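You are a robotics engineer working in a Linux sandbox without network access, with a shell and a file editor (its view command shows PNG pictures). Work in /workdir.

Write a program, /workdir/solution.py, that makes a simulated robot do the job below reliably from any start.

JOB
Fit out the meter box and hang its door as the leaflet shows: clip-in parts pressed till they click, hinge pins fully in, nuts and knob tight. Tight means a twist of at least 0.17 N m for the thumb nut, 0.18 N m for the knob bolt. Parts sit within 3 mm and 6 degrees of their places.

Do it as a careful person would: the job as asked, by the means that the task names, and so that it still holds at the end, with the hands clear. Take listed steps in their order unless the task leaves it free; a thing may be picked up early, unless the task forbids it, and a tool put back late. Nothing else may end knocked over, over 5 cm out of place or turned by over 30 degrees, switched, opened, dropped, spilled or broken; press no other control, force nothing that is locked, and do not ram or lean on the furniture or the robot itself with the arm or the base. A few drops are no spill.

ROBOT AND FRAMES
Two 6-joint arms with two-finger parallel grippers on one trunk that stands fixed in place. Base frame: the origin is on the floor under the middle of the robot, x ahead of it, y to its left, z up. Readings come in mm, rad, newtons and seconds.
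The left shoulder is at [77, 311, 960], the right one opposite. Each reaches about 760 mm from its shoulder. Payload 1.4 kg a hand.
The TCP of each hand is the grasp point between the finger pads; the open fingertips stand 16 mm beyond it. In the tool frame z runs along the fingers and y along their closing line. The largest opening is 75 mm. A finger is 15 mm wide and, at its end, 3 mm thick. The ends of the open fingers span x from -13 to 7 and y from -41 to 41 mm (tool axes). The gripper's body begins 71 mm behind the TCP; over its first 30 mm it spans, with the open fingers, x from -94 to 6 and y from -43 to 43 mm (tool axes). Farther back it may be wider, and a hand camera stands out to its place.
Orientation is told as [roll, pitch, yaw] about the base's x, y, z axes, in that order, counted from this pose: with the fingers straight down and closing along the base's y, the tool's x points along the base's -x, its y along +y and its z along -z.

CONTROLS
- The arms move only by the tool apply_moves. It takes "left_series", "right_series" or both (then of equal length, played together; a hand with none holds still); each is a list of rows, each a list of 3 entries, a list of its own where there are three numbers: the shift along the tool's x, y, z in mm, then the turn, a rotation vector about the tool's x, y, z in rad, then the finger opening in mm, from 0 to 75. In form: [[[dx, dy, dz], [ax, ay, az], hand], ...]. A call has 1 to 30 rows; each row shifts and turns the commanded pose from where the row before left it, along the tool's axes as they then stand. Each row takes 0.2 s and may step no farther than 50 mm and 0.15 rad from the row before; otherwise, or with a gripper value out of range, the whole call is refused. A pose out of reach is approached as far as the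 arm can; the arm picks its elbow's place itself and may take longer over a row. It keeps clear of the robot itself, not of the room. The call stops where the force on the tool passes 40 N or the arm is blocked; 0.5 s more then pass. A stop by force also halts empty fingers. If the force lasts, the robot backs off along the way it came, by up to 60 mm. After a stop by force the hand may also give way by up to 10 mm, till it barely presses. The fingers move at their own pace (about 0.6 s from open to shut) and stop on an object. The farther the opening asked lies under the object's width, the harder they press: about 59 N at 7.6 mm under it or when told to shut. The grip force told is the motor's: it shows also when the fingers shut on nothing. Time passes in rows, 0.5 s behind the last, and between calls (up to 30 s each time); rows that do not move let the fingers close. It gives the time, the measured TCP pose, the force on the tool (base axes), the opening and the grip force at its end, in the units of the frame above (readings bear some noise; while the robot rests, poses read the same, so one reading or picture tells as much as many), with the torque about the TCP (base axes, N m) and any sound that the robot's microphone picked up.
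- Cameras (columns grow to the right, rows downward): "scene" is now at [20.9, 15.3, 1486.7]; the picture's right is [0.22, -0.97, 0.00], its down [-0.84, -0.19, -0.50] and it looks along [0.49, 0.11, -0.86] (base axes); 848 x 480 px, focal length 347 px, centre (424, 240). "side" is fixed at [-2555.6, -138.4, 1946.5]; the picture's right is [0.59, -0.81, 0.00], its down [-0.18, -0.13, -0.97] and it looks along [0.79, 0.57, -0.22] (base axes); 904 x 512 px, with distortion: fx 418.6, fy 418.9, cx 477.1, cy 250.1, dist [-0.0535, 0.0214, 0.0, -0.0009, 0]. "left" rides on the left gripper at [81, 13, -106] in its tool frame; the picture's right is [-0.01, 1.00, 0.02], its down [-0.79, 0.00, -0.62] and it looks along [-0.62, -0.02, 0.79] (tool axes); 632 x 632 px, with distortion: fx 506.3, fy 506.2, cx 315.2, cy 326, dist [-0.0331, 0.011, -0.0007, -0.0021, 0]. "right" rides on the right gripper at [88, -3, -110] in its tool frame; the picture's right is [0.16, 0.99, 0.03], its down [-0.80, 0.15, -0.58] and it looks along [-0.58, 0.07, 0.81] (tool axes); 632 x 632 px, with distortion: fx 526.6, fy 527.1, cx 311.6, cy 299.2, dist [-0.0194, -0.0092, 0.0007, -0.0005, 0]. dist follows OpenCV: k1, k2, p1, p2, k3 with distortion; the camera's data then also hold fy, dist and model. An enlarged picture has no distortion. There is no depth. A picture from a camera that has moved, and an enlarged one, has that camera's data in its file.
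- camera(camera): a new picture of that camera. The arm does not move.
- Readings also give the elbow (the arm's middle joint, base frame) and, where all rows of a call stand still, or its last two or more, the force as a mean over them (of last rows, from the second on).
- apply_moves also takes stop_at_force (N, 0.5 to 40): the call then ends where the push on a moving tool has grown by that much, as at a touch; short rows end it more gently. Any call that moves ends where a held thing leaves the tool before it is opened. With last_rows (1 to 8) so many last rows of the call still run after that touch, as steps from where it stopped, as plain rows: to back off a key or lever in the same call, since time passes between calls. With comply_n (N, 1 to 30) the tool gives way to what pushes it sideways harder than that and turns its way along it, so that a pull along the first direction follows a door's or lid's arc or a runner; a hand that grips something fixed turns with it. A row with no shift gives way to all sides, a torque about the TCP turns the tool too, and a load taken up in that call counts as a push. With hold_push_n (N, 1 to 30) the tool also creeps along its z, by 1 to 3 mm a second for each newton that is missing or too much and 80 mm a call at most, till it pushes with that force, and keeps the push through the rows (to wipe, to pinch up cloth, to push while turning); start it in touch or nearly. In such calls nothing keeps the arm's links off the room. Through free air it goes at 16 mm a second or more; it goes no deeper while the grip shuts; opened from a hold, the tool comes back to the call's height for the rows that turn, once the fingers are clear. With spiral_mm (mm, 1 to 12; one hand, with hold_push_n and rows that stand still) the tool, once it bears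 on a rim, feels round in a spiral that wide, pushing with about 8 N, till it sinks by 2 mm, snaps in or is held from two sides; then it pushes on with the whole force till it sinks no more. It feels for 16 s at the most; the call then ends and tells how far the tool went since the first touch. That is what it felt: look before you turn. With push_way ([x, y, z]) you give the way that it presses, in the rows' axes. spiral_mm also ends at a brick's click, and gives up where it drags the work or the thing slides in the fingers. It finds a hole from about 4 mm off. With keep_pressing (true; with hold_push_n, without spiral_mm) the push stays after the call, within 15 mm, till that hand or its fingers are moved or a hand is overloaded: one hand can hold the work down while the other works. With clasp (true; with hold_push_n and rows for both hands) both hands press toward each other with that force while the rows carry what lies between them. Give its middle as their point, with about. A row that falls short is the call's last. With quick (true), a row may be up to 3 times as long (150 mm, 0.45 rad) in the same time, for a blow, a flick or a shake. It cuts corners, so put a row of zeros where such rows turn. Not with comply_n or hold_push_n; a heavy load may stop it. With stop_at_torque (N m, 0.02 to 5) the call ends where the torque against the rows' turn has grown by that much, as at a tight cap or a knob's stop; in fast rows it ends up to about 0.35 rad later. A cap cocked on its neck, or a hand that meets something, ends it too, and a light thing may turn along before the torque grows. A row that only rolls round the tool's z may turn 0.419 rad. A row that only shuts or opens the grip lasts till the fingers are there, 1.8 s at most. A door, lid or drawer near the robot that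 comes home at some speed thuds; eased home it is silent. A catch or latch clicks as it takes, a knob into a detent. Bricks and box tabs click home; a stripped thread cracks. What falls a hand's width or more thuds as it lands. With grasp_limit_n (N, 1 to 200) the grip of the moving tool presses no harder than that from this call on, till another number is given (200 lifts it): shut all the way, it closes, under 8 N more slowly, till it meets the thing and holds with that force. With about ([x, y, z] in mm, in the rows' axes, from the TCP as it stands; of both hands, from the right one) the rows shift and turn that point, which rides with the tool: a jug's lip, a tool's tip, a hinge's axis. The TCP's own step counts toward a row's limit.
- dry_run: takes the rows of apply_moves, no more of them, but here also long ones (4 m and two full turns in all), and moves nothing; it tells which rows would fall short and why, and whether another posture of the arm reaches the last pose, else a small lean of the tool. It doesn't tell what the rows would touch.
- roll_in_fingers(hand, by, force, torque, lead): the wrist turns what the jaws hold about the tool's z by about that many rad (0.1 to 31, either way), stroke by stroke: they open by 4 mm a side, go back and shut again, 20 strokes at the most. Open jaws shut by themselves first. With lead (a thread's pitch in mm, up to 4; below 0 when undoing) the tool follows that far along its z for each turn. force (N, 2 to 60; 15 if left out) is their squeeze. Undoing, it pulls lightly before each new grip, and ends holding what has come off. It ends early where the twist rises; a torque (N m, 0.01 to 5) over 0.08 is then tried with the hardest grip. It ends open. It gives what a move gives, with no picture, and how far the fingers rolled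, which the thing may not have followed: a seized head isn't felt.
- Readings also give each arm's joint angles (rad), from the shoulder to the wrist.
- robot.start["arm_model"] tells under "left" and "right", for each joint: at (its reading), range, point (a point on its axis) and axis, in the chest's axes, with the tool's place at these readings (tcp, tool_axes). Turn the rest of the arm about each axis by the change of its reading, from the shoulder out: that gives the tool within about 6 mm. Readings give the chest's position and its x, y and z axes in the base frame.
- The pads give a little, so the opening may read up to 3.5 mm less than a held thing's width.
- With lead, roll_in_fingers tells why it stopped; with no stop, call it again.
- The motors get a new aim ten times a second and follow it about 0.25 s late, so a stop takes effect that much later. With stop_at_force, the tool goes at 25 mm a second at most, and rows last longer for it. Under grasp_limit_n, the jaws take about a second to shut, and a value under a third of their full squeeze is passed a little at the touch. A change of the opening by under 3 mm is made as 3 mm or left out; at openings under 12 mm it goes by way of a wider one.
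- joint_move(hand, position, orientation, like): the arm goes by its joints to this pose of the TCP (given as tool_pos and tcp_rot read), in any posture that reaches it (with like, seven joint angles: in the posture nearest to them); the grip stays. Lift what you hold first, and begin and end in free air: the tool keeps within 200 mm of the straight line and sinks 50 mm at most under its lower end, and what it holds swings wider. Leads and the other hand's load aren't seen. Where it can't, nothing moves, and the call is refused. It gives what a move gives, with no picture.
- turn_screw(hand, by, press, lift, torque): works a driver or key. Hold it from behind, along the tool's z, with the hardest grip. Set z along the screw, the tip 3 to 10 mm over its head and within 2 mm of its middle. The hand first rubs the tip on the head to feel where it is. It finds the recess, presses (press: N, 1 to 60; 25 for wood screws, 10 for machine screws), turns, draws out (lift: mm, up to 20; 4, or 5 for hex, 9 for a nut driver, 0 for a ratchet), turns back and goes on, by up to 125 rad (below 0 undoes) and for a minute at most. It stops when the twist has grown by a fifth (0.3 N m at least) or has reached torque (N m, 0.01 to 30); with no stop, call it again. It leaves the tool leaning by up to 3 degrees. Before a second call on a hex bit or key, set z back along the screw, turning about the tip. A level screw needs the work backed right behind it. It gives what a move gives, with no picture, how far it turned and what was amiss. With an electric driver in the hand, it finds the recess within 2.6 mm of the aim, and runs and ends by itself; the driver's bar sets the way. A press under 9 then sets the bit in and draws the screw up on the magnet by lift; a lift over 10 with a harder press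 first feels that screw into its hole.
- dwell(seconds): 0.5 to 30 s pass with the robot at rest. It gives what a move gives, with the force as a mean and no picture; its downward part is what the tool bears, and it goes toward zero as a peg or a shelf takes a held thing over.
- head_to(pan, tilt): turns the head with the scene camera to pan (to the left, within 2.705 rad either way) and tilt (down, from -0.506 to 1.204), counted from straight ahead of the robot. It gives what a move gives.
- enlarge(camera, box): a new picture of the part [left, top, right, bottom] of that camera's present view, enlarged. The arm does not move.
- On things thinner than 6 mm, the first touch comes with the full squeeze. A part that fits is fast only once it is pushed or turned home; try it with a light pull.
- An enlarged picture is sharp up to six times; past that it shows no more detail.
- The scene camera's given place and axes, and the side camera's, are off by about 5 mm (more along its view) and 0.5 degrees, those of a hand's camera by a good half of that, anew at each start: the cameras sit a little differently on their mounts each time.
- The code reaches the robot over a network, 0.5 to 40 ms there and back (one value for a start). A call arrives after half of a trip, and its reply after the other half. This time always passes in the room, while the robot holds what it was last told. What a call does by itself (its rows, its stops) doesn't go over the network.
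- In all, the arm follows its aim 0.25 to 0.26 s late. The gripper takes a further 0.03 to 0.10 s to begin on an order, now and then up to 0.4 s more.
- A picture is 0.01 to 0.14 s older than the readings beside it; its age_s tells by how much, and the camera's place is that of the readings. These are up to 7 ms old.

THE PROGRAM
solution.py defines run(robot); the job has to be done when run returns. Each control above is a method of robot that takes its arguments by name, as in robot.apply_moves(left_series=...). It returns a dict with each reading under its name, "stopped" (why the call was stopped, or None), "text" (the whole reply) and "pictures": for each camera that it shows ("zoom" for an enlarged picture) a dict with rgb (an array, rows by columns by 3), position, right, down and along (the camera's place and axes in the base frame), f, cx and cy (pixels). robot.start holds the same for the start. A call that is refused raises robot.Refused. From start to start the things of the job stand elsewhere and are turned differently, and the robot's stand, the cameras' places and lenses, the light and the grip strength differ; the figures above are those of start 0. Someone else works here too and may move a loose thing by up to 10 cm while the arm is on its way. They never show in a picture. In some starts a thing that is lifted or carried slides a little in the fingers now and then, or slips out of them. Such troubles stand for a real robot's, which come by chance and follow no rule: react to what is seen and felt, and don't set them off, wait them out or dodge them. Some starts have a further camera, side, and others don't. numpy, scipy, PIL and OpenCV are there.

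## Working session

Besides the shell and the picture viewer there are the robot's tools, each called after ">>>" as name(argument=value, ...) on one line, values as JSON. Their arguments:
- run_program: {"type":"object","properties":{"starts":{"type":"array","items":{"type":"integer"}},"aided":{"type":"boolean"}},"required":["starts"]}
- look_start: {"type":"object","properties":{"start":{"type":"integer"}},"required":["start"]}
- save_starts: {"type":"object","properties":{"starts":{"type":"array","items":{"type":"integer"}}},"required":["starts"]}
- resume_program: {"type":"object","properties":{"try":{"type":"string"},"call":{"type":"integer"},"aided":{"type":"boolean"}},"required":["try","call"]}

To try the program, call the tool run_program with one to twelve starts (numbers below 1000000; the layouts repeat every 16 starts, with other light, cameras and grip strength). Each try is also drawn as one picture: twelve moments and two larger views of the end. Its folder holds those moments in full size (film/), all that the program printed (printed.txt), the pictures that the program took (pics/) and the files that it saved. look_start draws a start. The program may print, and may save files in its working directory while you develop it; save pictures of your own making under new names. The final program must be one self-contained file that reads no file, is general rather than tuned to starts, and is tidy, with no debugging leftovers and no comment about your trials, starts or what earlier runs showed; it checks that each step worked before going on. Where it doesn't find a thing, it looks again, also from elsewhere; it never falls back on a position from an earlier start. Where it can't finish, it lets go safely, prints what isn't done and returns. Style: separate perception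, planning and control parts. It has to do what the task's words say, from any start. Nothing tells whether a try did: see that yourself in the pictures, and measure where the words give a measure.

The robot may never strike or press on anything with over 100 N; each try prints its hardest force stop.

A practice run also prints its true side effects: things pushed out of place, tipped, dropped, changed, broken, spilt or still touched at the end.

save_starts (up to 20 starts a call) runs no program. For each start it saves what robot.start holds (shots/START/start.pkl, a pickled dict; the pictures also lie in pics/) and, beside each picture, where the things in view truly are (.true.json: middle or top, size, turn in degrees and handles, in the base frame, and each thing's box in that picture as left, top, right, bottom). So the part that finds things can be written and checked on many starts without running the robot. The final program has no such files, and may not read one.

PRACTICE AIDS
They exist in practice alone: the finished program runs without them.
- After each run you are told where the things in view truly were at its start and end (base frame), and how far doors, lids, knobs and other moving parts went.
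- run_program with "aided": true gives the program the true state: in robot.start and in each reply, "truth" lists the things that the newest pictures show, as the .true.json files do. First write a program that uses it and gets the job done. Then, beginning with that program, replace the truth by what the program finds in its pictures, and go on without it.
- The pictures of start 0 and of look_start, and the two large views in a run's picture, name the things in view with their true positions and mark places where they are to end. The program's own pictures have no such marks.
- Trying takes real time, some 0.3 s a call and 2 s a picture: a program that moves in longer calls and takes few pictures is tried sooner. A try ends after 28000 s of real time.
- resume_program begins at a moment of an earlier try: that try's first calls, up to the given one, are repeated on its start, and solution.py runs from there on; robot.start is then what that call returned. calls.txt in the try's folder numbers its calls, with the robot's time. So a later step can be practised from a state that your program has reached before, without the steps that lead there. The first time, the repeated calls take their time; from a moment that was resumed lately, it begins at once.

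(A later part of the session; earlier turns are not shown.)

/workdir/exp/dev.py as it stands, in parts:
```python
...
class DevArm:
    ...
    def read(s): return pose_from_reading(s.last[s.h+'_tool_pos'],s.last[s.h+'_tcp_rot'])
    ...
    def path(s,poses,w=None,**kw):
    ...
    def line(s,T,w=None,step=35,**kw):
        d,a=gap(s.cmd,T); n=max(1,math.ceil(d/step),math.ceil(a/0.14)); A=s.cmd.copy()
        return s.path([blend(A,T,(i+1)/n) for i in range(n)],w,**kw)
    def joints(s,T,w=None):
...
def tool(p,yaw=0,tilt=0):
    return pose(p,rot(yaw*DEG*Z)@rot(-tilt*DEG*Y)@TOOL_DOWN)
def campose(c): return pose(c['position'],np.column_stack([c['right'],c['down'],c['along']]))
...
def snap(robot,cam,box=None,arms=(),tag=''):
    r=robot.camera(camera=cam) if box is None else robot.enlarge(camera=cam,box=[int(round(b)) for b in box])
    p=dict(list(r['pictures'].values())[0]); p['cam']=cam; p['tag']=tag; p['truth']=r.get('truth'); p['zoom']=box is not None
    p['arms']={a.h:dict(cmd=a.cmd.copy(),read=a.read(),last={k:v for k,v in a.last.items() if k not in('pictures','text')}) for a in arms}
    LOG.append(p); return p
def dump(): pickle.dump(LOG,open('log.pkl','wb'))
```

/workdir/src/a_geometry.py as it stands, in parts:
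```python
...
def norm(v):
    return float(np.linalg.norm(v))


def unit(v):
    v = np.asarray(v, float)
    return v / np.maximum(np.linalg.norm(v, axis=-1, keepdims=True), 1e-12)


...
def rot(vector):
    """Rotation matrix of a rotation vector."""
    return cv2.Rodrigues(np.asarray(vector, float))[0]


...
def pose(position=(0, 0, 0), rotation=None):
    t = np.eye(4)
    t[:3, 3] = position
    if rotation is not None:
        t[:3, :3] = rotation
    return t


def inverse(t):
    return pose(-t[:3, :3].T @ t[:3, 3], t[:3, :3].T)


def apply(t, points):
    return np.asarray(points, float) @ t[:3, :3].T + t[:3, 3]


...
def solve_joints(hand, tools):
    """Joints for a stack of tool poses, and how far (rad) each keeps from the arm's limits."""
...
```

>>> run_program(starts=[14,15], aided=true)

```text
start 14: the program ran to its end; ended at 4 s after 10 calls; force stops 0; side effects: none; picture: runs/006_start14/film.png
truly, at the start (base frame, mm): fuse board middle [707.0, -405.0, 758.0], turned -85.0 degrees; case door middle [703.0, 290.0, 769.0], turned -93.0 degrees; hinge pin middle [518.0, 354.0, 770.0], turned 85.0 degrees; hinge pin middle [565.0, 352.0, 770.0], turned 85.0 degrees; cable grommet middle [511.0, 132.0, 757.0], turned -96.0 degrees; cable grommet middle [520.0, -40.0, 757.0], turned -132.0 degrees; earth grommet middle [467.0, 150.0, 742.0], turned -42.0 degrees; thumb nut middle [452.0, -164.0, 742.0], turned 164.0 degrees; thumb nut middle [452.0, -73.0, 742.0], turned -145.0 degrees; fuse carrier middle [603.0, -453.0, 755.0], turned 21.0 degrees; fuse carrier middle [496.0, -394.0, 755.0], turned -70.0 degrees; fuse carrier middle [509.0, -309.0, 755.0], turned 9.0 degrees; neutral link middle [463.0, -301.0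, 758.0], turned 103.0 degrees; main switch middle [574.0, -422.0, 757.0], turned 93.0 degrees; electric meter middle [572.0, -208.0, 765.0], turned 82.0 degrees; terminal cover middle [603.0, -330.0, 756.0], turned 117.0 degrees
truly, at the end (base frame, mm): fuse board middle [707.0, -405.0, 758.0], turned -85.0 degrees; case door middle [703.0, 290.0, 769.0], turned -93.0 degrees; hinge pin middle [518.0, 354.0, 770.0], turned 85.0 degrees; hinge pin middle [565.0, 352.0, 770.0], turned 85.0 degrees; cable grommet middle [511.0, 132.0, 757.0], turned -96.0 degrees; cable grommet middle [520.0, -40.0, 757.0], turned -132.0 degrees; earth grommet middle [467.0, 150.0, 742.0], turned -42.0 degrees; thumb nut middle [452.0, -164.0, 742.0], turned 164.0 degrees; thumb nut middle [452.0, -73.0, 742.0], turned -145.0 degrees; fuse carrier middle [603.0, -453.0, 755.0], turned 21.0 degrees; fuse carrier middle [496.0, -394.0, 755.0], turned -70.0 degrees; fuse carrier middle [509.0, -309.0, 755.0], turned 9.0 degrees; neutral link middle [463.0, -301.0, 758.0], turned 103.0 degrees; main switch middle [574.0, -422.0, 757.0], turned 93.0 degrees; electric meter middle [572.0, -208.0, 765.0], turned 82.0 degrees; terminal cover middle [603.0, -330.0, 756.0], turned 117.0 degrees
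177.4194903539036 100.42612661541713 [532.25847106 206.92550836]

start 15: the program ran to its end; ended at 5 s after 10 calls; force stops 0; side effects: none; picture: runs/006_start15/film.png
truly, at the start (base frame, mm): fuse board middle [704.0, -370.0, 768.0], turned -54.0 degrees; case door middle [648.0, 367.0, 779.0], turned 88.0 degrees; hinge pin middle [448.0, 451.0, 780.0], turned 92.0 degrees; hinge pin middle [496.0, 451.0, 780.0], turned 92.0 degrees; cable grommet middle [460.0, 167.0, 767.0], turned -64.0 degrees; cable grommet middle [425.0, 136.0, 767.0], turned 174.0 degrees; earth grommet middle [435.0, 20.0, 767.0], turned -141.0 degrees; thumb nut middle [472.0, 16.0, 766.0], turned 108.0 degrees; thumb nut middle [396.0, -294.0, 751.0], turned 127.0 degrees; fuse carrier middle [453.0, -33.0, 765.0], turned 34.0 degrees; fuse carrier middle [430.0, -180.0, 765.0], turned -139.0 degrees; fuse carrier middle [488.0, -222.0, 765.0], turned 93.0 degrees; neutral link middle [440.0, -266.0, 768.0], turned 29.0 degrees; main switch middle [524.0, -312.0, 767.0], turned 17.0 degrees; electric meter middle [563.0, -167.0, 775.0], turned -4.0 degrees; terminal cover middle [550.0, -243.0, 766.0], turned -14.0 degrees
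truly, at the end (base frame, mm): fuse board middle [704.0, -370.0, 768.0], turned -54.0 degrees; case door middle [648.0, 367.0, 779.0], turned 88.0 degrees; hinge pin middle [448.0, 451.0, 780.0], turned 92.0 degrees; hinge pin middle [496.0, 451.0, 780.0], turned 92.0 degrees; cable grommet middle [460.0, 167.0, 767.0], turned -64.0 degrees; cable grommet middle [425.0, 136.0, 767.0], turned 174.0 degrees; earth grommet middle [435.0, 20.0, 767.0], turned -141.0 degrees; thumb nut middle [472.0, 16.0, 766.0], turned 108.0 degrees; thumb nut middle [396.0, -294.0, 751.0], turned 127.0 degrees; fuse carrier middle [453.0, -33.0, 765.0], turned 34.0 degrees; fuse carrier middle [430.0, -180.0, 765.0], turned -139.0 degrees; fuse carrier middle [488.0, -222.0, 765.0], turned 93.0 degrees; neutral link middle [440.0, -266.0, 768.0], turned 29.0 degrees; main switch middle [524.0, -312.0, 767.0], turned 17.0 degrees; electric meter middle [563.0, -167.0, 775.0], turned -4.0 degrees; terminal cover middle [550.0, -243.0, 766.0], turned -14.0 degrees
157.08481107969928 88.91593079982978 [471.25443324 183.50361549]
```

```bash
cd /workdir; ls -la --time-style=full-iso /workdir/runs/005*/log.pkl | cut -c30-; cat > /tmp/a.py <<'EOF'
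import pickle,glob,numpy as np,cv2,shutil
for f in glob.glob('runs/00[456]_start*/log.pkl'):
    s=int(f.split('start')[1].split('/')[0]); shutil.copy(f,f'data/scene{s}.pkl')
    L=pickle.load(open(f,'rb'))
    im=np.vstack([np.hstack([p['rgb'] for p in L[1+3*j:4+3*j]]) for j in range(2)])
    cv2.imwrite(f'data/scene{s}.jpg',im[:,:,::-1],[cv2.IMWRITE_JPEG_QUALITY,95])
EOF
python3 /tmp/a.py
```

```text
830 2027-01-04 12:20:24.466332531 +0000 /workdir/runs/005_start0/log.pkl
830 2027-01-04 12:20:30.474332751 +0000 /workdir/runs/005_start1/log.pkl
830 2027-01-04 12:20:11.274332049 +0000 /workdir/runs/005_start10/log.pkl
830 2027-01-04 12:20:25.298667430 +0000 /workdir/runs/005_start11/log.pkl
830 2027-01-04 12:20:16.250332231 +0000 /workdir/runs/005_start12/log.pkl
830 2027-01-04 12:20:43.502333227 +0000 /workdir/runs/005_start13/log.pkl
826 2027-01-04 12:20:43.002333209 +0000 /workdir/runs/005_start2/log.pkl
830 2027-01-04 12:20:22.790332470 +0000 /workdir/runs/005_start4/log.pkl
836 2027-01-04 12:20:12.544617810 +0000 /workdir/runs/005_start6/log.pkl
830 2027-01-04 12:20:43.063508581 +0000 /workdir/runs/005_start7/log.pkl
830 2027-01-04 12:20:37.630333012 +0000 /workdir/runs/005_start8/log.pkl
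830 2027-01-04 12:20:12.090332079 +0000 /workdir/runs/005_start9/log.pkl
```

View /workdir/data/scene5.jpg

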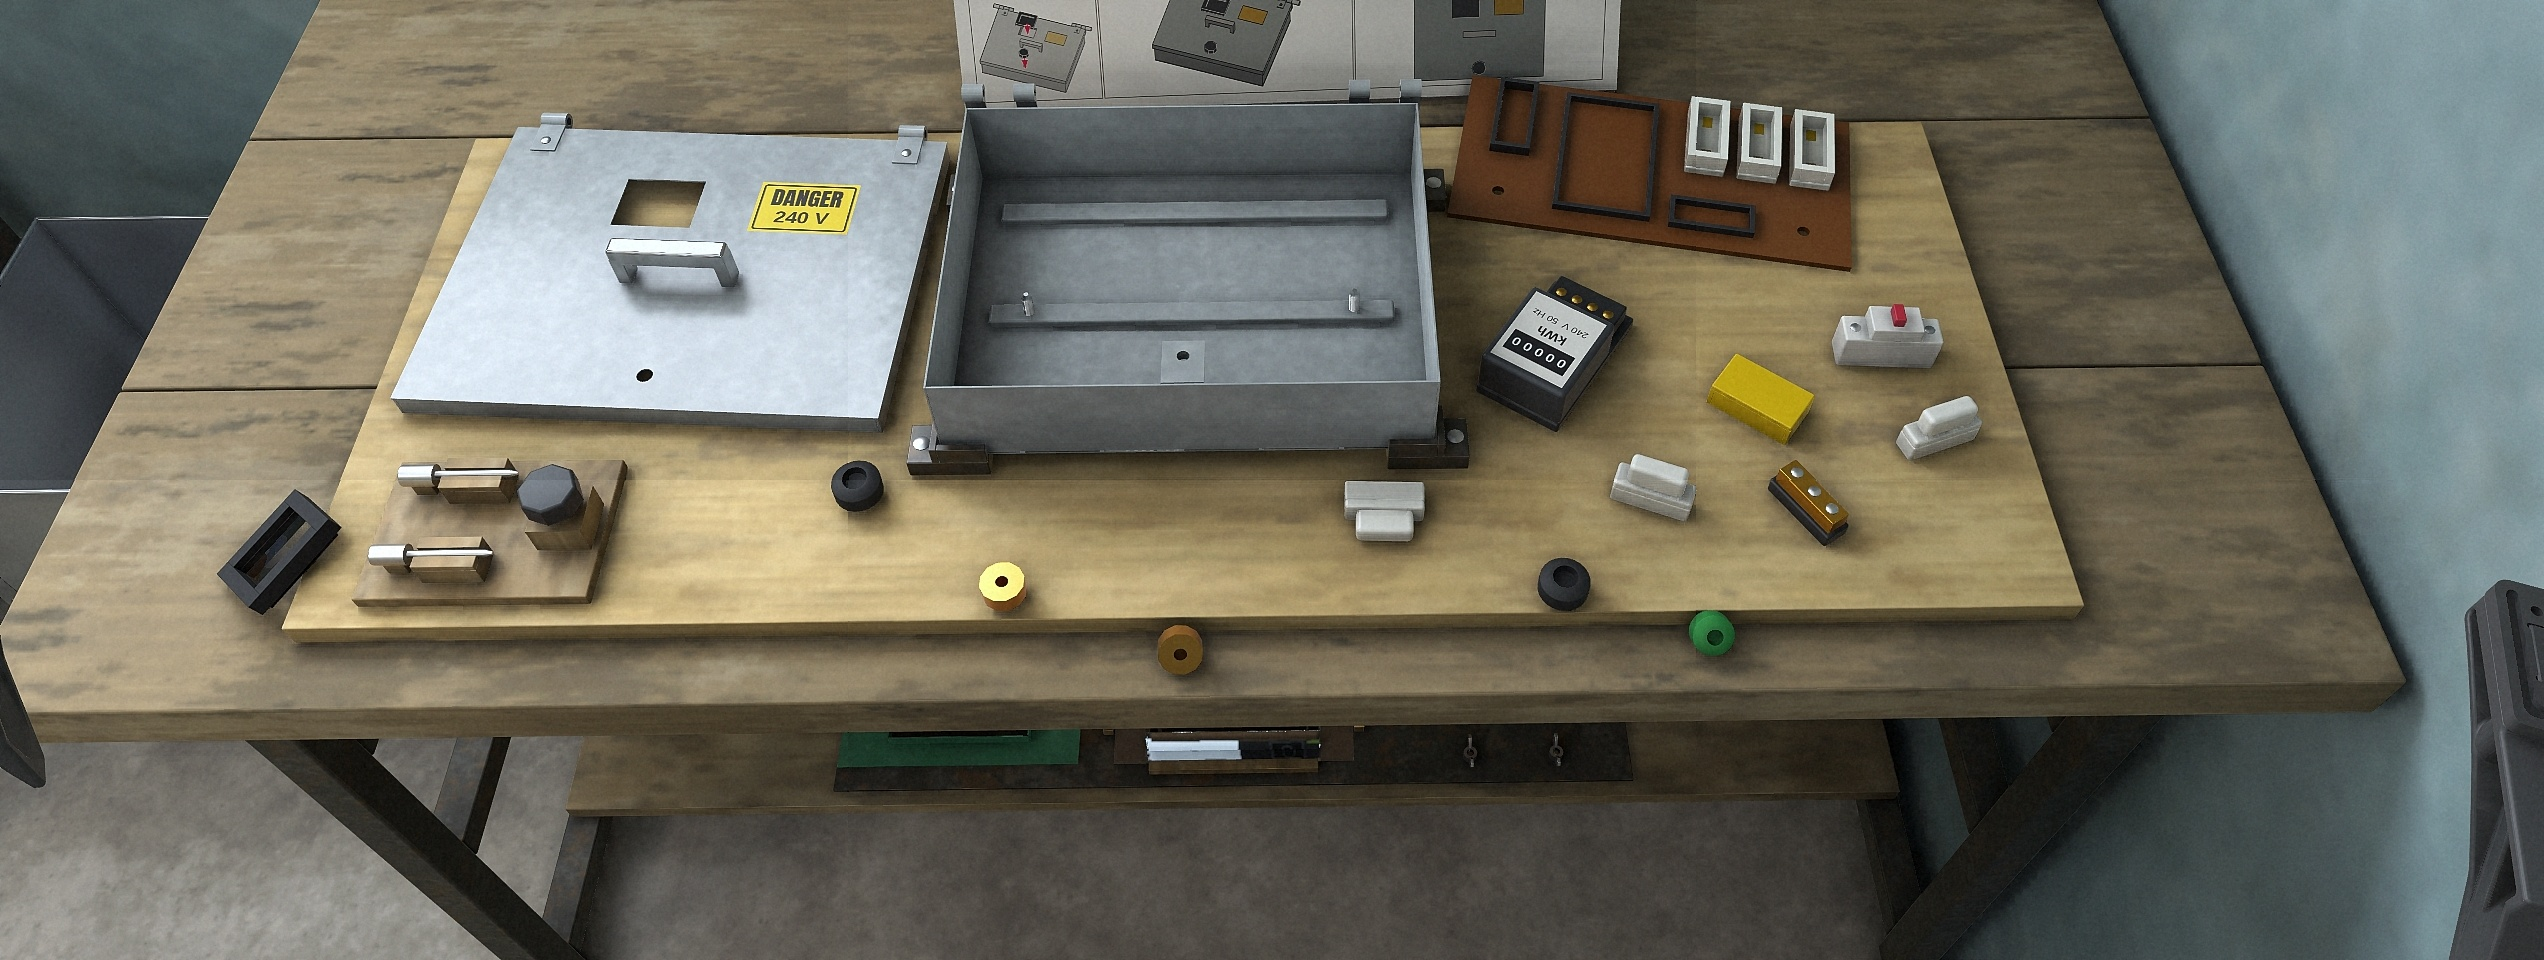

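```bash
cd /workdir
cat > /tmp/a.py <<'EOF'
import sys,pickle; sys.path.insert(0,'/workdir/src')
from a_geometry import *
np.set_printoptions(precision=1,suppress=True,linewidth=200)
L=pickle.load(open('data/scene5.pkl','rb'))
def ray(u,v):
    c=L[1+3*int(v//480)+int(u//848)]; u%=848; v%=480
    return c['position'],c['along']+c['right']*(u-c['cx'])/c['f']+c['down']*(v-c['cy'])/c['f']
def bp(u,v,z):
    o,d=ray(u,v); return o+d*(z-o[2])/d[2]
def hz(u,v,p):
    o,d=ray(u,v); t=(p[:2]-o[:2])@d[:2]/(d[:2]@d[:2]); return o+t*d
p=bp(1180,451,757); print(p,hz(1180,384,p))
zt=hz(1180,384,p)[2]
C=np.array([bp(*a,zt) for a in [(924,386),(1440,381),(1419,103),(962,108)]]);print(C,[norm(C[i]-C[i-1]) for i in range(4)])
ex=unit(C[1]-C[0]+C[2]-C[3]); B=pose([*C.mean(0)[:2],757],np.column_stack([ex,np.cross(Z,ex),Z])); s=268/260
print(B)
def show(n,u,v,z): print(n,apply(inverse(B),bp(u,v,757+z*s))/s)
for a in [('rail',990,305,8),('rail',989,322,8),('rail',1393,317,8),('railfoot',989,329,1.5),('rail2',1003,204,8),('rail2',1387,215,8),('stud',1029,314,8),('stud',1353,310,8),('tab',1162,341,60),('tab',1204,341,60),('tabh',1183,356,60),('kn',962,88,72),('kn',985,88,72),('kn',1013,87,72),('kn',1035,87,72),('kn',1349,83,72),('kn',1370,83,72),('kn',1400,83,72),('kn',1421,83,72),('board',282,629,0),('board',2084,605,0),('board',1921,122,0),('board',473,139,0),('tab',2406,680,-14),('leaf',1618,88,-14),('leaf',965,105,-14),('clamp',906,463,12),('clamp',991,463,12),('clamp',912,425,12),('clamp',1469,457,12),('clamp',1447,199,12),('clamp',1444,169,12),('rack',351,600,6),('rack',592,595,6),('rack',624,461,6),('wall',2390,715,-14)]: show(*a)
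EOF
python3 /tmp/a.py
cat > exp/e2.py <<'EOF'
GP=np.array([[x,y,z] for x,z in ((0,16),(-13,16),(-94,-71),(110,-100),(85,-80),(-94,-200),(0,-200)) for y in (-60,60)],float)
def run(robot):
    L,R=DevArm(robot,'left'),DevArm(robot,'right')
    park={'left':tool([190,470,1000],30),'right':tool([190,-370,1000],-10)}
    mount={a.h:inverse(a.read())@campose(robot.start['pictures'][a.h]) for a in (L,R)}
    for a in (L,R): a.joints(park[a.h])
    robot.head_to(pan=0.08,tilt=0.92)
    c=snap(robot,'scene',arms=(L,R)); truth=c['truth']
    door=[t for t in truth if t['name']=='case door'][0]['centre']
    box=np.array([door[0]+10,door[1]-290,780])
    def zoom(c,p,r,tag,cam,extra=0):
        P=apply(inverse(campose(c)),p); uv=P[:2]/P[2]*c['f']+[c['cx'],c['cy']]; w=r/P[2]*c['f']+extra
        return snap(robot,cam,[uv[0]-w,uv[1]-w,uv[0]+w,uv[1]+w],arms=(L,R),tag=tag)
    zoom(c,box,135,'box','scene')
    rng=np.random.default_rng(0)
    def view(a,p,dist,zs,yaws=(-110,110),tilts=(-25,40)):
        for i in range(5000):
            T=tool([0,0,0],rng.uniform(*yaws),rng.uniform(*tilts)); T=T@pose(rotation=rot(X*rng.normal()*0.25))
            q=apply(T@mount[a.h],unit([0,-0.22,1])*rng.uniform(*dist)); T[:3,3]=p-q
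            if solve_joints(a.h,T)[1]>0.08 and apply(T,GP)[:,2].min()>zs and apply(T,GP)[:,0].max()<box[0]+100: return T
    for a in (L,R):
        for k in range(30):
            T=view(a,box,(270,380),885)
            a.joints(T); a.line(T); snap(robot,a.h,arms=(L,R),tag='box')
            if k%10==0:
                for d in ([15,0,0],[-15,0,0],[0,15,0],[0,-15,0]):
                    a.line(T@pose(d,rot(Z*0.1*np.sign(d[0]+d[1]))));a.line(T); snap(robot,a.h,arms=(L,R),tag='box')
        items=[(t['name'],np.array(t['centre']),max(t['size'])*.6) for t in truth if (t['centre'][1]>0)==(a.h=='left')]
        if a.h=='left':
            pins=np.mean([t['centre'] for t in truth if t['name']=='hinge pin'],0); items.append(('rack',pins+[10,-50,0],50))
            items+=[('hinge',box+[105,110,40],40),('holes',box+[-70,60,-20],60)]
        else: items+=[('hinge',box+[105,-110,40],40)]
        for i,(n,p,r) in enumerate(items):
            for yaws,tilts in (((-120,-50),(-25,25)),((-20,20),(-40,-10) if n=='holes' else (10,35)),((50,120),(-25,25))):
                T=view(a,p,(200,320),875,yaws,tilts)
                if T is None: continue
                a.joints(T); a.line(T); c2=snap(robot,a.h,arms=(L,R),tag=f'{n} {i}')
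                zoom(c2,p,r,f'{n} {i}',a.h,35)
        a.joints(park[a.h])
        for i,(n,p,r) in enumerate(items): zoom(c,p,max(r,95),f'{n} {i}','scene')
    for yaw,tilt,w in ((0,0,75),(90,0,75),(-90,0,30),(-60,60,0),(-90,80,75)):
        T=tool([330,100,1050],yaw,tilt); print(solve_joints('left',T)); L.joints(T,w); L.line(T); zoom(c,apply(T,[-20,0,-90]),140,'grip','scene'); snap(robot,'left',arms=(L,R),tag='grip')
    dump()
EOF
cat src/a_geometry.py exp/dev.py exp/e2.py > solution.py
```

```text
[534.3 107.9 757. ] [534.9 104.7 816. ]
[[523.4 233.5 816. ]
 [547.3 -26.3 816. ]
 [748.4  -8.7 816. ]
 [723.2 254.5 816. ]] [200.90442460301574, 260.979029454112, 201.8260555424028, 264.42280745649185]
[[  0.1   1.    0.  635.6]
 [ -1.    0.1   0.  113.3]
 [  0.   -0.    1.  757. ]
 [  0.    0.    0.    1. ]]
rail [-110.    -5.4    8. ]
rail [-109.4  -17.3    8. ]
rail [110.  -16.9   8. ]
railfoot [-110.4  -17.     1.5]
rail2 [-109.8   69.9    8. ]
rail2 [110.3  58.3   8. ]
stud [-88.2 -12.    8. ]
stud [ 88.4 -11.7   8. ]
tab [-10.4 -73.1  60. ]
tab [ 10.5 -73.4  60. ]
tabh [  0.3 -82.7  60. ]
kn [-126.2   97.9   72. ]
kn [-113.5   97.7   72. ]
kn [-98.   98.3  72. ]
kn [-85.8  98.1  72. ]
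kn [88.3 98.9 72. ]
kn [100.   98.7  72. ]
kn [116.6  98.5  72. ]
kn [128.3  98.3  72. ]
board [-432.6 -195.4    0. ]
board [ 437.1 -194.4    0. ]
board [437.8 137.3   0. ]
board [-434.5  135.     0. ]
tab [ 586.9 -229.5  -14. ]
leaf [262.4 184.5 -14. ]
leaf [-146.1  174.9  -14. ]
clamp [-141.6 -112.    12. ]
clamp [ -98.6 -112.6   12. ]
clamp [-141.6  -88.4   12. ]
clamp [ 143.7 -112.3   12. ]
clamp [144.9  66.5  12. ]
clamp [144.8  90.3  12. ]
rack [-400.8 -183.4    6. ]
rack [-285.3 -182.2    6. ]
rack [-287.6 -104.7    6. ]
wall [ 571.7 -247.6  -14. ]
```

>>> run_program(starts=[0,5], aided=true)

```text
start 0: the program crashed; ended at 116 s after 135 calls; force stops 0; side effects: none; picture: runs/007_start0/film.png
truly, at the start (base frame, mm): fuse board middle [674.0, -261.0, 766.0], turned -65.0 degrees; case door middle [596.0, 370.0, 777.0], turned 91.0 degrees; hinge pin middle [406.0, 432.0, 778.0], turned 88.0 degrees; hinge pin middle [451.0, 433.0, 778.0], turned 88.0 degrees; cable grommet middle [404.0, 174.0, 765.0], turned 21.0 degrees; cable grommet middle [435.0, 106.0, 765.0], turned -2.0 degrees; earth grommet middle [362.0, 326.0, 751.0], turned 11.0 degrees; thumb nut middle [435.0, -105.0, 765.0], turned -48.0 degrees; thumb nut middle [365.0, -47.0, 750.0], turned -156.0 degrees; fuse carrier middle [415.0, 53.0, 764.0], turned 134.0 degrees; fuse carrier middle [418.0, -298.0, 764.0], turned 118.0 degrees; fuse carrier middle [450.0, -220.0, 764.0], turned 36.0 degrees; neutral link middle [390.0, -278.0, 766.0], turned 59.0 degrees; main switch middle [485.0, -316.0, 766.0], turned -151.0 degrees; electric meter middle [533.0, -130.0, 773.0], turned 119.0 degrees; terminal cover middle [519.0, -252.0, 765.0], turned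 -75.0 degrees
truly, at the end (base frame, mm): fuse board middle [674.0, -261.0, 766.0], turned -65.0 degrees; case door middle [596.0, 370.0, 777.0], turned 91.0 degrees; hinge pin middle [451.0, 433.0, 778.0], turned 88.0 degrees; cable grommet middle [404.0, 174.0, 765.0], turned 21.0 degrees; cable grommet middle [435.0, 106.0, 765.0], turned -2.0 degrees; earth grommet middle [362.0, 326.0, 751.0], turned 11.0 degrees; thumb nut middle [435.0, -105.0, 765.0], turned -48.0 degrees; thumb nut middle [365.0, -47.0, 750.0], turned -156.0 degrees; fuse carrier middle [415.0, 53.0, 764.0], turned 134.0 degrees; fuse carrier middle [418.0, -298.0, 764.0], turned 118.0 degrees; fuse carrier middle [450.0, -220.0, 764.0], turned 36.0 degrees; neutral link middle [390.0, -278.0, 766.0], turned 59.0 degrees; main switch middle [485.0, -316.0, 766.0], turned -151.0 degrees; electric meter middle [533.0, -130.0, 773.0], turned 119.0 degrees; terminal cover middle [519.0, -252.0, 765.0], turned -75.0 degrees; sight window middle [443.0, 286.0, 763.0], turned -134.0 degrees
Traceback (most recent call last):
  File "solution.py", line 247, in run
    zoom(c2,p,r,f'{n} {i}',a.h,35)
    ~~~~^^^^^^^^^^^^^^^^^^^^^^^^^^
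  File "solution.py", line 222, in zoom
    return snap(robot,cam,[uv[0]-w,uv[1]-w,uv[0]+w,uv[1]+w],arms=(L,R),tag=tag)
  File "solution.py", line 205, in snap
    r=robot.camera(camera=cam) if box is None else robot.enlarge(camera=cam,box=[int(round(b)) for b in box])
                                                   ~~~~~~~~~~~~~^^^^^^^^^^^^^^^^^^^^^^^^^^^^^^^^^^^^^^^^^^^^^
Refused: -93 is not a number from 0 to 632

start 5: the program crashed; ended at 112 s after 135 calls; force stops 0; side effects: none; picture: runs/007_start5/film.png
truly, at the start (base frame, mm): fuse board middle [758.0, -153.0, 766.0], turned -96.0 degrees; case door middle [632.0, 409.0, 777.0], turned -88.0 degrees; hinge pin middle [421.0, 473.0, 778.0], turned 98.0 degrees; hinge pin middle [468.0, 478.0, 778.0], turned 98.0 degrees; cable grommet middle [456.0, -94.0, 765.0], turned -158.0 degrees; earth grommet middle [444.0, -169.0, 751.0], turned 135.0 degrees; thumb nut middle [432.0, 187.0, 765.0], turned -39.0 degrees; thumb nut middle [414.0, 96.0, 752.0], turned -25.0 degrees; fuse carrier middle [494.0, -2.0, 764.0], turned -177.0 degrees; fuse carrier middle [517.0, -142.0, 772.0], turned -16.0 degrees; fuse carrier middle [567.0, -296.0, 772.0], turned 25.0 degrees; neutral link middle [517.0, -222.0, 766.0], turned -142.0 degrees; main switch middle [624.0, -275.0, 776.0], turned 2.0 degrees; electric meter middle [607.0, -92.0, 773.0], turned 61.0 degrees; terminal cover middle [582.0, -203.0, 765.0], turned 57.0 degrees; sight window middle [427.0, 565.0, 758.0], turned 150.0 degrees
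truly, at the end (base frame, mm): fuse board middle [758.0, -153.0, 766.0], turned -96.0 degrees; case door middle [632.0, 409.0, 777.0], turned -88.0 degrees; hinge pin middle [421.0, 473.0, 778.0], turned 98.0 degrees; hinge pin middle [468.0, 478.0, 778.0], turned 98.0 degrees; cable grommet middle [456.0, -94.0, 765.0], turned -158.0 degrees; cable grommet middle [485.0, 274.0, 765.0], turned 20.0 degrees; earth grommet middle [444.0, -169.0, 751.0], turned 135.0 degrees; thumb nut middle [432.0, 187.0, 765.0], turned -39.0 degrees; thumb nut middle [414.0, 96.0, 752.0], turned -25.0 degrees; fuse carrier middle [494.0, -2.0, 764.0], turned -177.0 degrees; fuse carrier middle [517.0, -142.0, 772.0], turned -16.0 degrees; fuse carrier middle [567.0, -296.0, 772.0], turned 25.0 degrees; neutral link middle [517.0, -222.0, 766.0], turned -142.0 degrees; main switch middle [624.0, -275.0, 776.0], turned 2.0 degrees; electric meter middle [607.0, -92.0, 773.0], turned 61.0 degrees; terminal cover middle [582.0, -203.0, 765.0], turned 57.0 degrees
Traceback (most recent call last):
  File "solution.py", line 247, in run
    zoom(c2,p,r,f'{n} {i}',a.h,35)
    ~~~~^^^^^^^^^^^^^^^^^^^^^^^^^^
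  File "solution.py", line 222, in zoom
    return snap(robot,cam,[uv[0]-w,uv[1]-w,uv[0]+w,uv[1]+w],arms=(L,R),tag=tag)
  File "solution.py", line 205, in snap
    r=robot.camera(camera=cam) if box is None else robot.enlarge(camera=cam,box=[int(round(b)) for b in box])
                                                   ~~~~~~~~~~~~~^^^^^^^^^^^^^^^^^^^^^^^^^^^^^^^^^^^^^^^^^^^^^
Refused: -77 is not a number from 0 to 632
```

```bash
cd /workdir; python3 - <<'EOF'
s=open('exp/dev.py').read()
s=s.replace("box=[int(round(b)) for b in box])","box=[int(round(np.clip(b,0,m))) for b,m in zip(box,(848,480)*2 if cam=='scene' else (632,)*4)])")
open('exp/dev.py','w').write(s)
s=open('exp/e2.py').read()
s=s.replace("def run(robot):","def run(robot):\n    try: run2(robot)\n    finally: dump()\ndef run2(robot):")
open('exp/e2.py','w').write(s)
EOF
cat src/a_geometry.py exp/dev.py exp/e2.py > solution.py; rm -rf runs/007*
```

```text
(no output)
```

>>> run_program(starts=[0,5], aided=true)

```text
start 0: the program ran to its end; ended at 461 s after 535 calls; force stops 0; side effects: none; picture: runs/008_start0/film.png
truly, at the start (base frame, mm): fuse board middle [674.0, -261.0, 766.0], turned -65.0 degrees; case door middle [596.0, 370.0, 777.0], turned 91.0 degrees; hinge pin middle [406.0, 432.0, 778.0], turned 88.0 degrees; hinge pin middle [451.0, 433.0, 778.0], turned 88.0 degrees; cable grommet middle [404.0, 174.0, 765.0], turned 21.0 degrees; cable grommet middle [435.0, 106.0, 765.0], turned -2.0 degrees; earth grommet middle [362.0, 326.0, 751.0], turned 11.0 degrees; thumb nut middle [435.0, -105.0, 765.0], turned -48.0 degrees; thumb nut middle [365.0, -47.0, 750.0], turned -156.0 degrees; fuse carrier middle [415.0, 53.0, 764.0], turned 134.0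 degrees; fuse carrier middle [418.0, -298.0, 764.0], turned 118.0 degrees; fuse carrier middle [450.0, -220.0, 764.0], turned 36.0 degrees; neutral link middle [390.0, -278.0, 766.0], turned 59.0 degrees; main switch middle [485.0, -316.0, 766.0], turned -151.0 degrees; electric meter middle [533.0, -130.0, 773.0], turned 119.0 degrees; terminal cover middle [519.0, -252.0, 765.0], turned -75.0 degrees
truly, at the end (base frame, mm): fuse board middle [674.0, -261.0, 766.0], turned -65.0 degrees; case door middle [596.0, 370.0, 777.0], turned 91.0 degrees; hinge pin middle [406.0, 432.0, 778.0], turned 88.0 degrees; hinge pin middle [451.0, 433.0, 778.0], turned 88.0 degrees; cable grommet middle [404.0, 174.0, 765.0], turned 21.0 degrees; cable grommet middle [435.0, 106.0, 765.0], turned -2.0 degrees; earth grommet middle [362.0, 326.0, 751.0], turned 11.0 degrees; thumb nut middle [435.0, -105.0, 765.0], turned -48.0 degrees; thumb nut middle [365.0, -47.0, 750.0], turned -156.0 degrees; fuse carrier middle [415.0, 53.0, 764.0], turned 134.0 degrees; fuse carrier middle [418.0, -298.0, 764.0], turned 118.0 degrees; fuse carrier middle [450.0, -220.0, 764.0], turned 36.0 degrees; neutral link middle [390.0, -278.0, 766.0], turned 59.0 degrees; main switch middle [485.0, -316.0, 766.0], turned -151.0 degrees; electric meter middle [533.0, -130.0, 773.0], turned 119.0 degrees; terminal cover middle [519.0, -252.0, 765.0], turned -75.0 degrees
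(array([-0.56714125,  0.46480834,  0.9629951 ,  1.71378921, -0.        ,
       -0.56714125]), np.float64(-0.17878920801018627))
(array([-0.52391935,  0.18976169,  1.33573948,  1.61609149, -0.        ,
       -2.09471567]), np.float64(-0.08109148598614357))
(array([-0.73485758,  0.4217199 ,  1.02685074,  1.693022  , -0.        ,
        0.83593874]), np.float64(-0.15802200417244605))
(array([-0.42397573, -0.40085859,  2.16797584,  0.42176313,  0.52991437,
        0.34501728]), np.float64(0.7711103371944561))
(array([-0.161063  , -0.17036196,  2.15356987,  0.42035148,  1.33386039,
        0.81864157]), np.float64(0.20113960702214695))

start 5: the program ran to its end; ended at 454 s after 527 calls; force stops 0; side effects: none; picture: runs/008_start5/film.png
truly, at the start (base frame, mm): fuse board middle [758.0, -153.0, 766.0], turned -96.0 degrees; case door middle [632.0, 409.0, 777.0], turned -88.0 degrees; hinge pin middle [421.0, 473.0, 778.0], turned 98.0 degrees; hinge pin middle [468.0, 478.0, 778.0], turned 98.0 degrees; cable grommet middle [456.0, -94.0, 765.0], turned -158.0 degrees; earth grommet middle [444.0, -169.0, 751.0], turned 135.0 degrees; thumb nut middle [432.0, 187.0, 765.0], turned -39.0 degrees; thumb nut middle [414.0, 96.0, 752.0], turned -25.0 degrees; fuse carrier middle [494.0, -2.0, 764.0], turned -177.0 degrees; fuse carrier middle [517.0, -142.0, 772.0], turned -16.0 degrees; fuse carrier middle [567.0, -296.0, 772.0], turned 25.0 degrees; neutral link middle [517.0, -222.0, 766.0], turned -142.0 degrees; main switch middle [624.0, -275.0, 776.0], turned 2.0 degrees; electric meter middle [607.0, -92.0, 773.0], turned 61.0 degrees; terminal cover middle [582.0, -203.0, 765.0], turned 57.0 degrees; sight window middle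 [427.0, 565.0, 758.0], turned 150.0 degrees
truly, at the end (base frame, mm): fuse board middle [758.0, -153.0, 766.0], turned -96.0 degrees; case door middle [632.0, 409.0, 777.0], turned -88.0 degrees; hinge pin middle [421.0, 473.0, 778.0], turned 98.0 degrees; hinge pin middle [468.0, 478.0, 778.0], turned 98.0 degrees; cable grommet middle [456.0, -94.0, 765.0], turned -158.0 degrees; cable grommet middle [485.0, 274.0, 765.0], turned 20.0 degrees; earth grommet middle [444.0, -169.0, 751.0], turned 135.0 degrees; thumb nut middle [432.0, 187.0, 765.0], turned -39.0 degrees; thumb nut middle [414.0, 96.0, 752.0], turned -25.0 degrees; fuse carrier middle [494.0, -2.0, 764.0], turned -177.0 degrees; fuse carrier middle [517.0, -142.0, 772.0], turned -16.0 degrees; fuse carrier middle [567.0, -296.0, 772.0], turned 25.0 degrees; neutral link middle [517.0, -222.0, 766.0], turned -142.0 degrees; main switch middle [624.0, -275.0, 776.0], turned 2.0 degrees; electric meter middle [607.0, -92.0, 773.0], turned 61.0 degrees; terminal cover middle [582.0, -203.0, 765.0], turned 57.0 degrees
(array([-0.56714125,  0.46480834,  0.9629951 ,  1.71378921, -0.        ,
       -0.56714125]), np.float64(-0.17878920801018627))
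(array([-0.52391935,  0.18976169,  1.33573948,  1.61609149, -0.        ,
       -2.09471567]), np.float64(-0.08109148598614357))
(array([-0.73485758,  0.4217199 ,  1.02685074,  1.693022  , -0.        ,
        0.83593874]), np.float64(-0.15802200417244605))
(array([-0.42397573, -0.40085859,  2.16797584,  0.42176313,  0.52991437,
        0.34501728]), np.float64(0.7711103371944561))
(array([-0.161063  , -0.17036196,  2.15356987,  0.42035148,  1.33386039,
        0.81864157]), np.float64(0.20113960702214695))
```

```bash
cd /workdir; for s in 0 5; do mv runs/008_start$s/log.pkl data/views$s.pkl; done; cat > tools/sheet.py <<'EOF'
import sys,pickle,numpy as np,cv2
def sheet(ims,cols,out,labels=None,size=None):
    h=max(i.shape[0] for i in ims); w=max(i.shape[1] for i in ims)
    if size: 
        k=size/w; ims=[cv2.resize(i,None,fx=k,fy=k,interpolation=cv2.INTER_AREA if k<1 else cv2.INTER_CUBIC) for i in ims]; h=max(i.shape[0] for i in ims); w=max(i.shape[1] for i in ims)
    rows=(len(ims)+cols-1)//cols; S=np.zeros((rows*h,cols*w,3),np.uint8)
    for k,i in enumerate(ims):
        y,x=k//cols*h,k%cols*w; S[y:y+i.shape[0],x:x+i.shape[1]]=i
        if labels: cv2.putText(S,str(labels[k]),(x+4,y+16),0,0.55,(0,0,0),3);cv2.putText(S,str(labels[k]),(x+4,y+16),0,0.55,(0,255,255),1)
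    cv2.imwrite(out,S[:,:,::-1])
if __name__=='__main__':
    L=pickle.load(open(sys.argv[1],'rb')); cols=int(sys.argv[2]); size=int(sys.argv[3]); idx=[int(a) for a in sys.argv[4:]]
    sheet([L[i]['rgb'] for i in idx],cols,'/tmp/s.jpg',[f"{i} {L[i]['tag']}" for i in idx],size)
EOF
python3 - <<'EOF'
import pickle
for s in (0,5):
    L=pickle.load(open(f'data/views{s}.pkl','rb'))
    d={}
    for i,p in enumerate(L):
        if p['zoom'] or p['tag']=='grip': d.setdefault(p['tag'],[]).append(i)
    print(len(L),d)
EOF
```

```text
234 {'box': [1], 'case door 0': [45, 47, 49, 102], 'hinge pin 1': [51, 53, 55, 103], 'hinge pin 2': [57, 59, 61, 104], 'cable grommet 3': [63, 65, 67, 105], 'cable grommet 4': [69, 71, 73, 106], 'earth grommet 5': [75, 77, 79, 107], 'fuse carrier 6': [81, 83, 85, 108], 'rack 7': [87, 89, 91, 109], 'hinge 8': [93, 95, 97, 110], 'holes 9': [99, 101, 111], 'fuse board 0': [155, 157, 159, 214], 'thumb nut 1': [161, 163, 165, 215], 'thumb nut 2': [167, 169, 171, 216], 'fuse carrier 3': [173, 175, 177, 217], 'fuse carrier 4': [179, 181, 183, 218], 'neutral link 5': [185, 187, 189, 219], 'main switch 6': [191, 193, 195, 220], 'electric meter 7': [197, 199, 201, 221], 'terminal cover 8': [203, 205, 207, 222], 'hinge 9': [209, 211, 213, 223], 'grip': [224, 225, 226, 227, 228, 229, 230, 231, 232, 233]}
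230 {'box': [1], 'case door 0': [45, 47, 49, 96], 'hinge pin 1': [51, 53, 55, 97], 'hinge pin 2': [57, 59, 61, 98], 'cable grommet 3': [63, 65, 67, 99], 'thumb nut 4': [69, 71, 73, 100], 'thumb nut 5': [75, 77, 79, 101], 'rack 6': [81, 83, 85, 102], 'hinge 7': [87, 89, 91, 103], 'holes 8': [93, 95, 104], 'fuse board 0': [148, 150, 209], 'cable grommet 1': [152, 154, 156, 210], 'earth grommet 2': [158, 160, 162, 211], 'fuse carrier 3': [164, 166, 168, 212], 'fuse carrier 4': [170, 172, 174, 213], 'fuse carrier 5': [176, 178, 180, 214], 'neutral link 6': [182, 184, 186, 215], 'main switch 7': [188, 190, 192, 216], 'electric meter 8': [194, 196, 198, 217], 'terminal cover 9': [200, 202, 204, 218], 'hinge 10': [206, 208, 219], 'grip': [220, 221, 222, 223, 224, 225, 226, 227, 228, 229]}
```

```bash
cd /workdir; python3 tools/sheet.py data/views5.pkl 4 480 2 3 8 9 45 51 53 63 65 69 75 77 81 83 87 89 ; cp /tmp/s.jpg /tmp/s1.jpg; python3 tools/sheet.py data/views5.pkl 4 480 93 95 148 150 158 162 164 170 172 182 188 190 192 194 196 200;  cp /tmp/s.jpg /tmp/s2.jpg;
```

```text
(no output)
```

View /tmp/s1.jpg

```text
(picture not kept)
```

View /tmp/s2.jpg

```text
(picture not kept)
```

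```bash
cd /workdir; python3 tools/sheet.py data/views5.pkl 3 640 220 222 224 226 228 227; cat > /tmp/a.py <<'EOF'
import sys,pickle; sys.path[:0]=['/workdir/src','/workdir/tools']
from a_geometry import *
from sheet import sheet
ims=[];lab=[]
for s in range(16):
    L=pickle.load(open(f'data/scene{s}.pkl','rb')); big=np.vstack([np.hstack([p['rgb'] for p in L[1+3*j:4+3*j]]) for j in range(2)])
    seen={}
    for p in L:
        for t in p['truth']: seen[(t['name'],tuple(t['centre']))]=t
    if s==0: print([k for k in seen])
    for t in seen.values():
        if t['name'] in('sight window',) and s in(0,2,5,7,11) or t['tilt'] not in (0,) and t['name'] in('cable grommet','earth grommet','thumb nut','terminal cover') or t['name']=='fuse carrier' and t['tilt'] and t['foot_top_z'][1]-t['foot_top_z'][0]>16:
            best=None
            for k,c in enumerate(L[1:]):
                d=np.array(t['centre'])-c['position']; u=np.array([d@c['right'],d@c['down']])/(d@c['along'])*c['f']+[c['cx'],c['cy']]
                if 0<=u[0]<848 and 0<=u[1]<480: best=u+[848*(k%3),480*(k//3)]
            if best is None: continue
            r=int(max(t['size'])*1.3+12)
            ims.append(cv2.resize(cv2.getRectSubPix(big,(2*r,2*r),tuple(best)),(260,260),interpolation=cv2.INTER_CUBIC)); lab.append(f"{s} {t['name'][:9]} {t['tilt']}")
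sheet(ims,6,'/tmp/s2.jpg',lab)
EOF
python3 /tmp/a.py
```

```text
[('fuse board', (674.0, -261.0, 766.0)), ('case door', (596.0, 370.0, 777.0)), ('hinge pin', (406.0, 432.0, 778.0)), ('hinge pin', (451.0, 433.0, 778.0)), ('cable grommet', (404.0, 174.0, 765.0)), ('cable grommet', (435.0, 106.0, 765.0)), ('earth grommet', (362.0, 326.0, 751.0)), ('thumb nut', (435.0, -105.0, 765.0)), ('thumb nut', (365.0, -47.0, 750.0)), ('fuse carrier', (415.0, 53.0, 764.0)), ('fuse carrier', (418.0, -298.0, 764.0)), ('fuse carrier', (450.0, -220.0, 764.0)), ('neutral link', (390.0, -278.0, 766.0)), ('main switch', (485.0, -316.0, 766.0)), ('electric meter', (533.0, -130.0, 773.0)), ('terminal cover', (519.0, -252.0, 765.0))]
```

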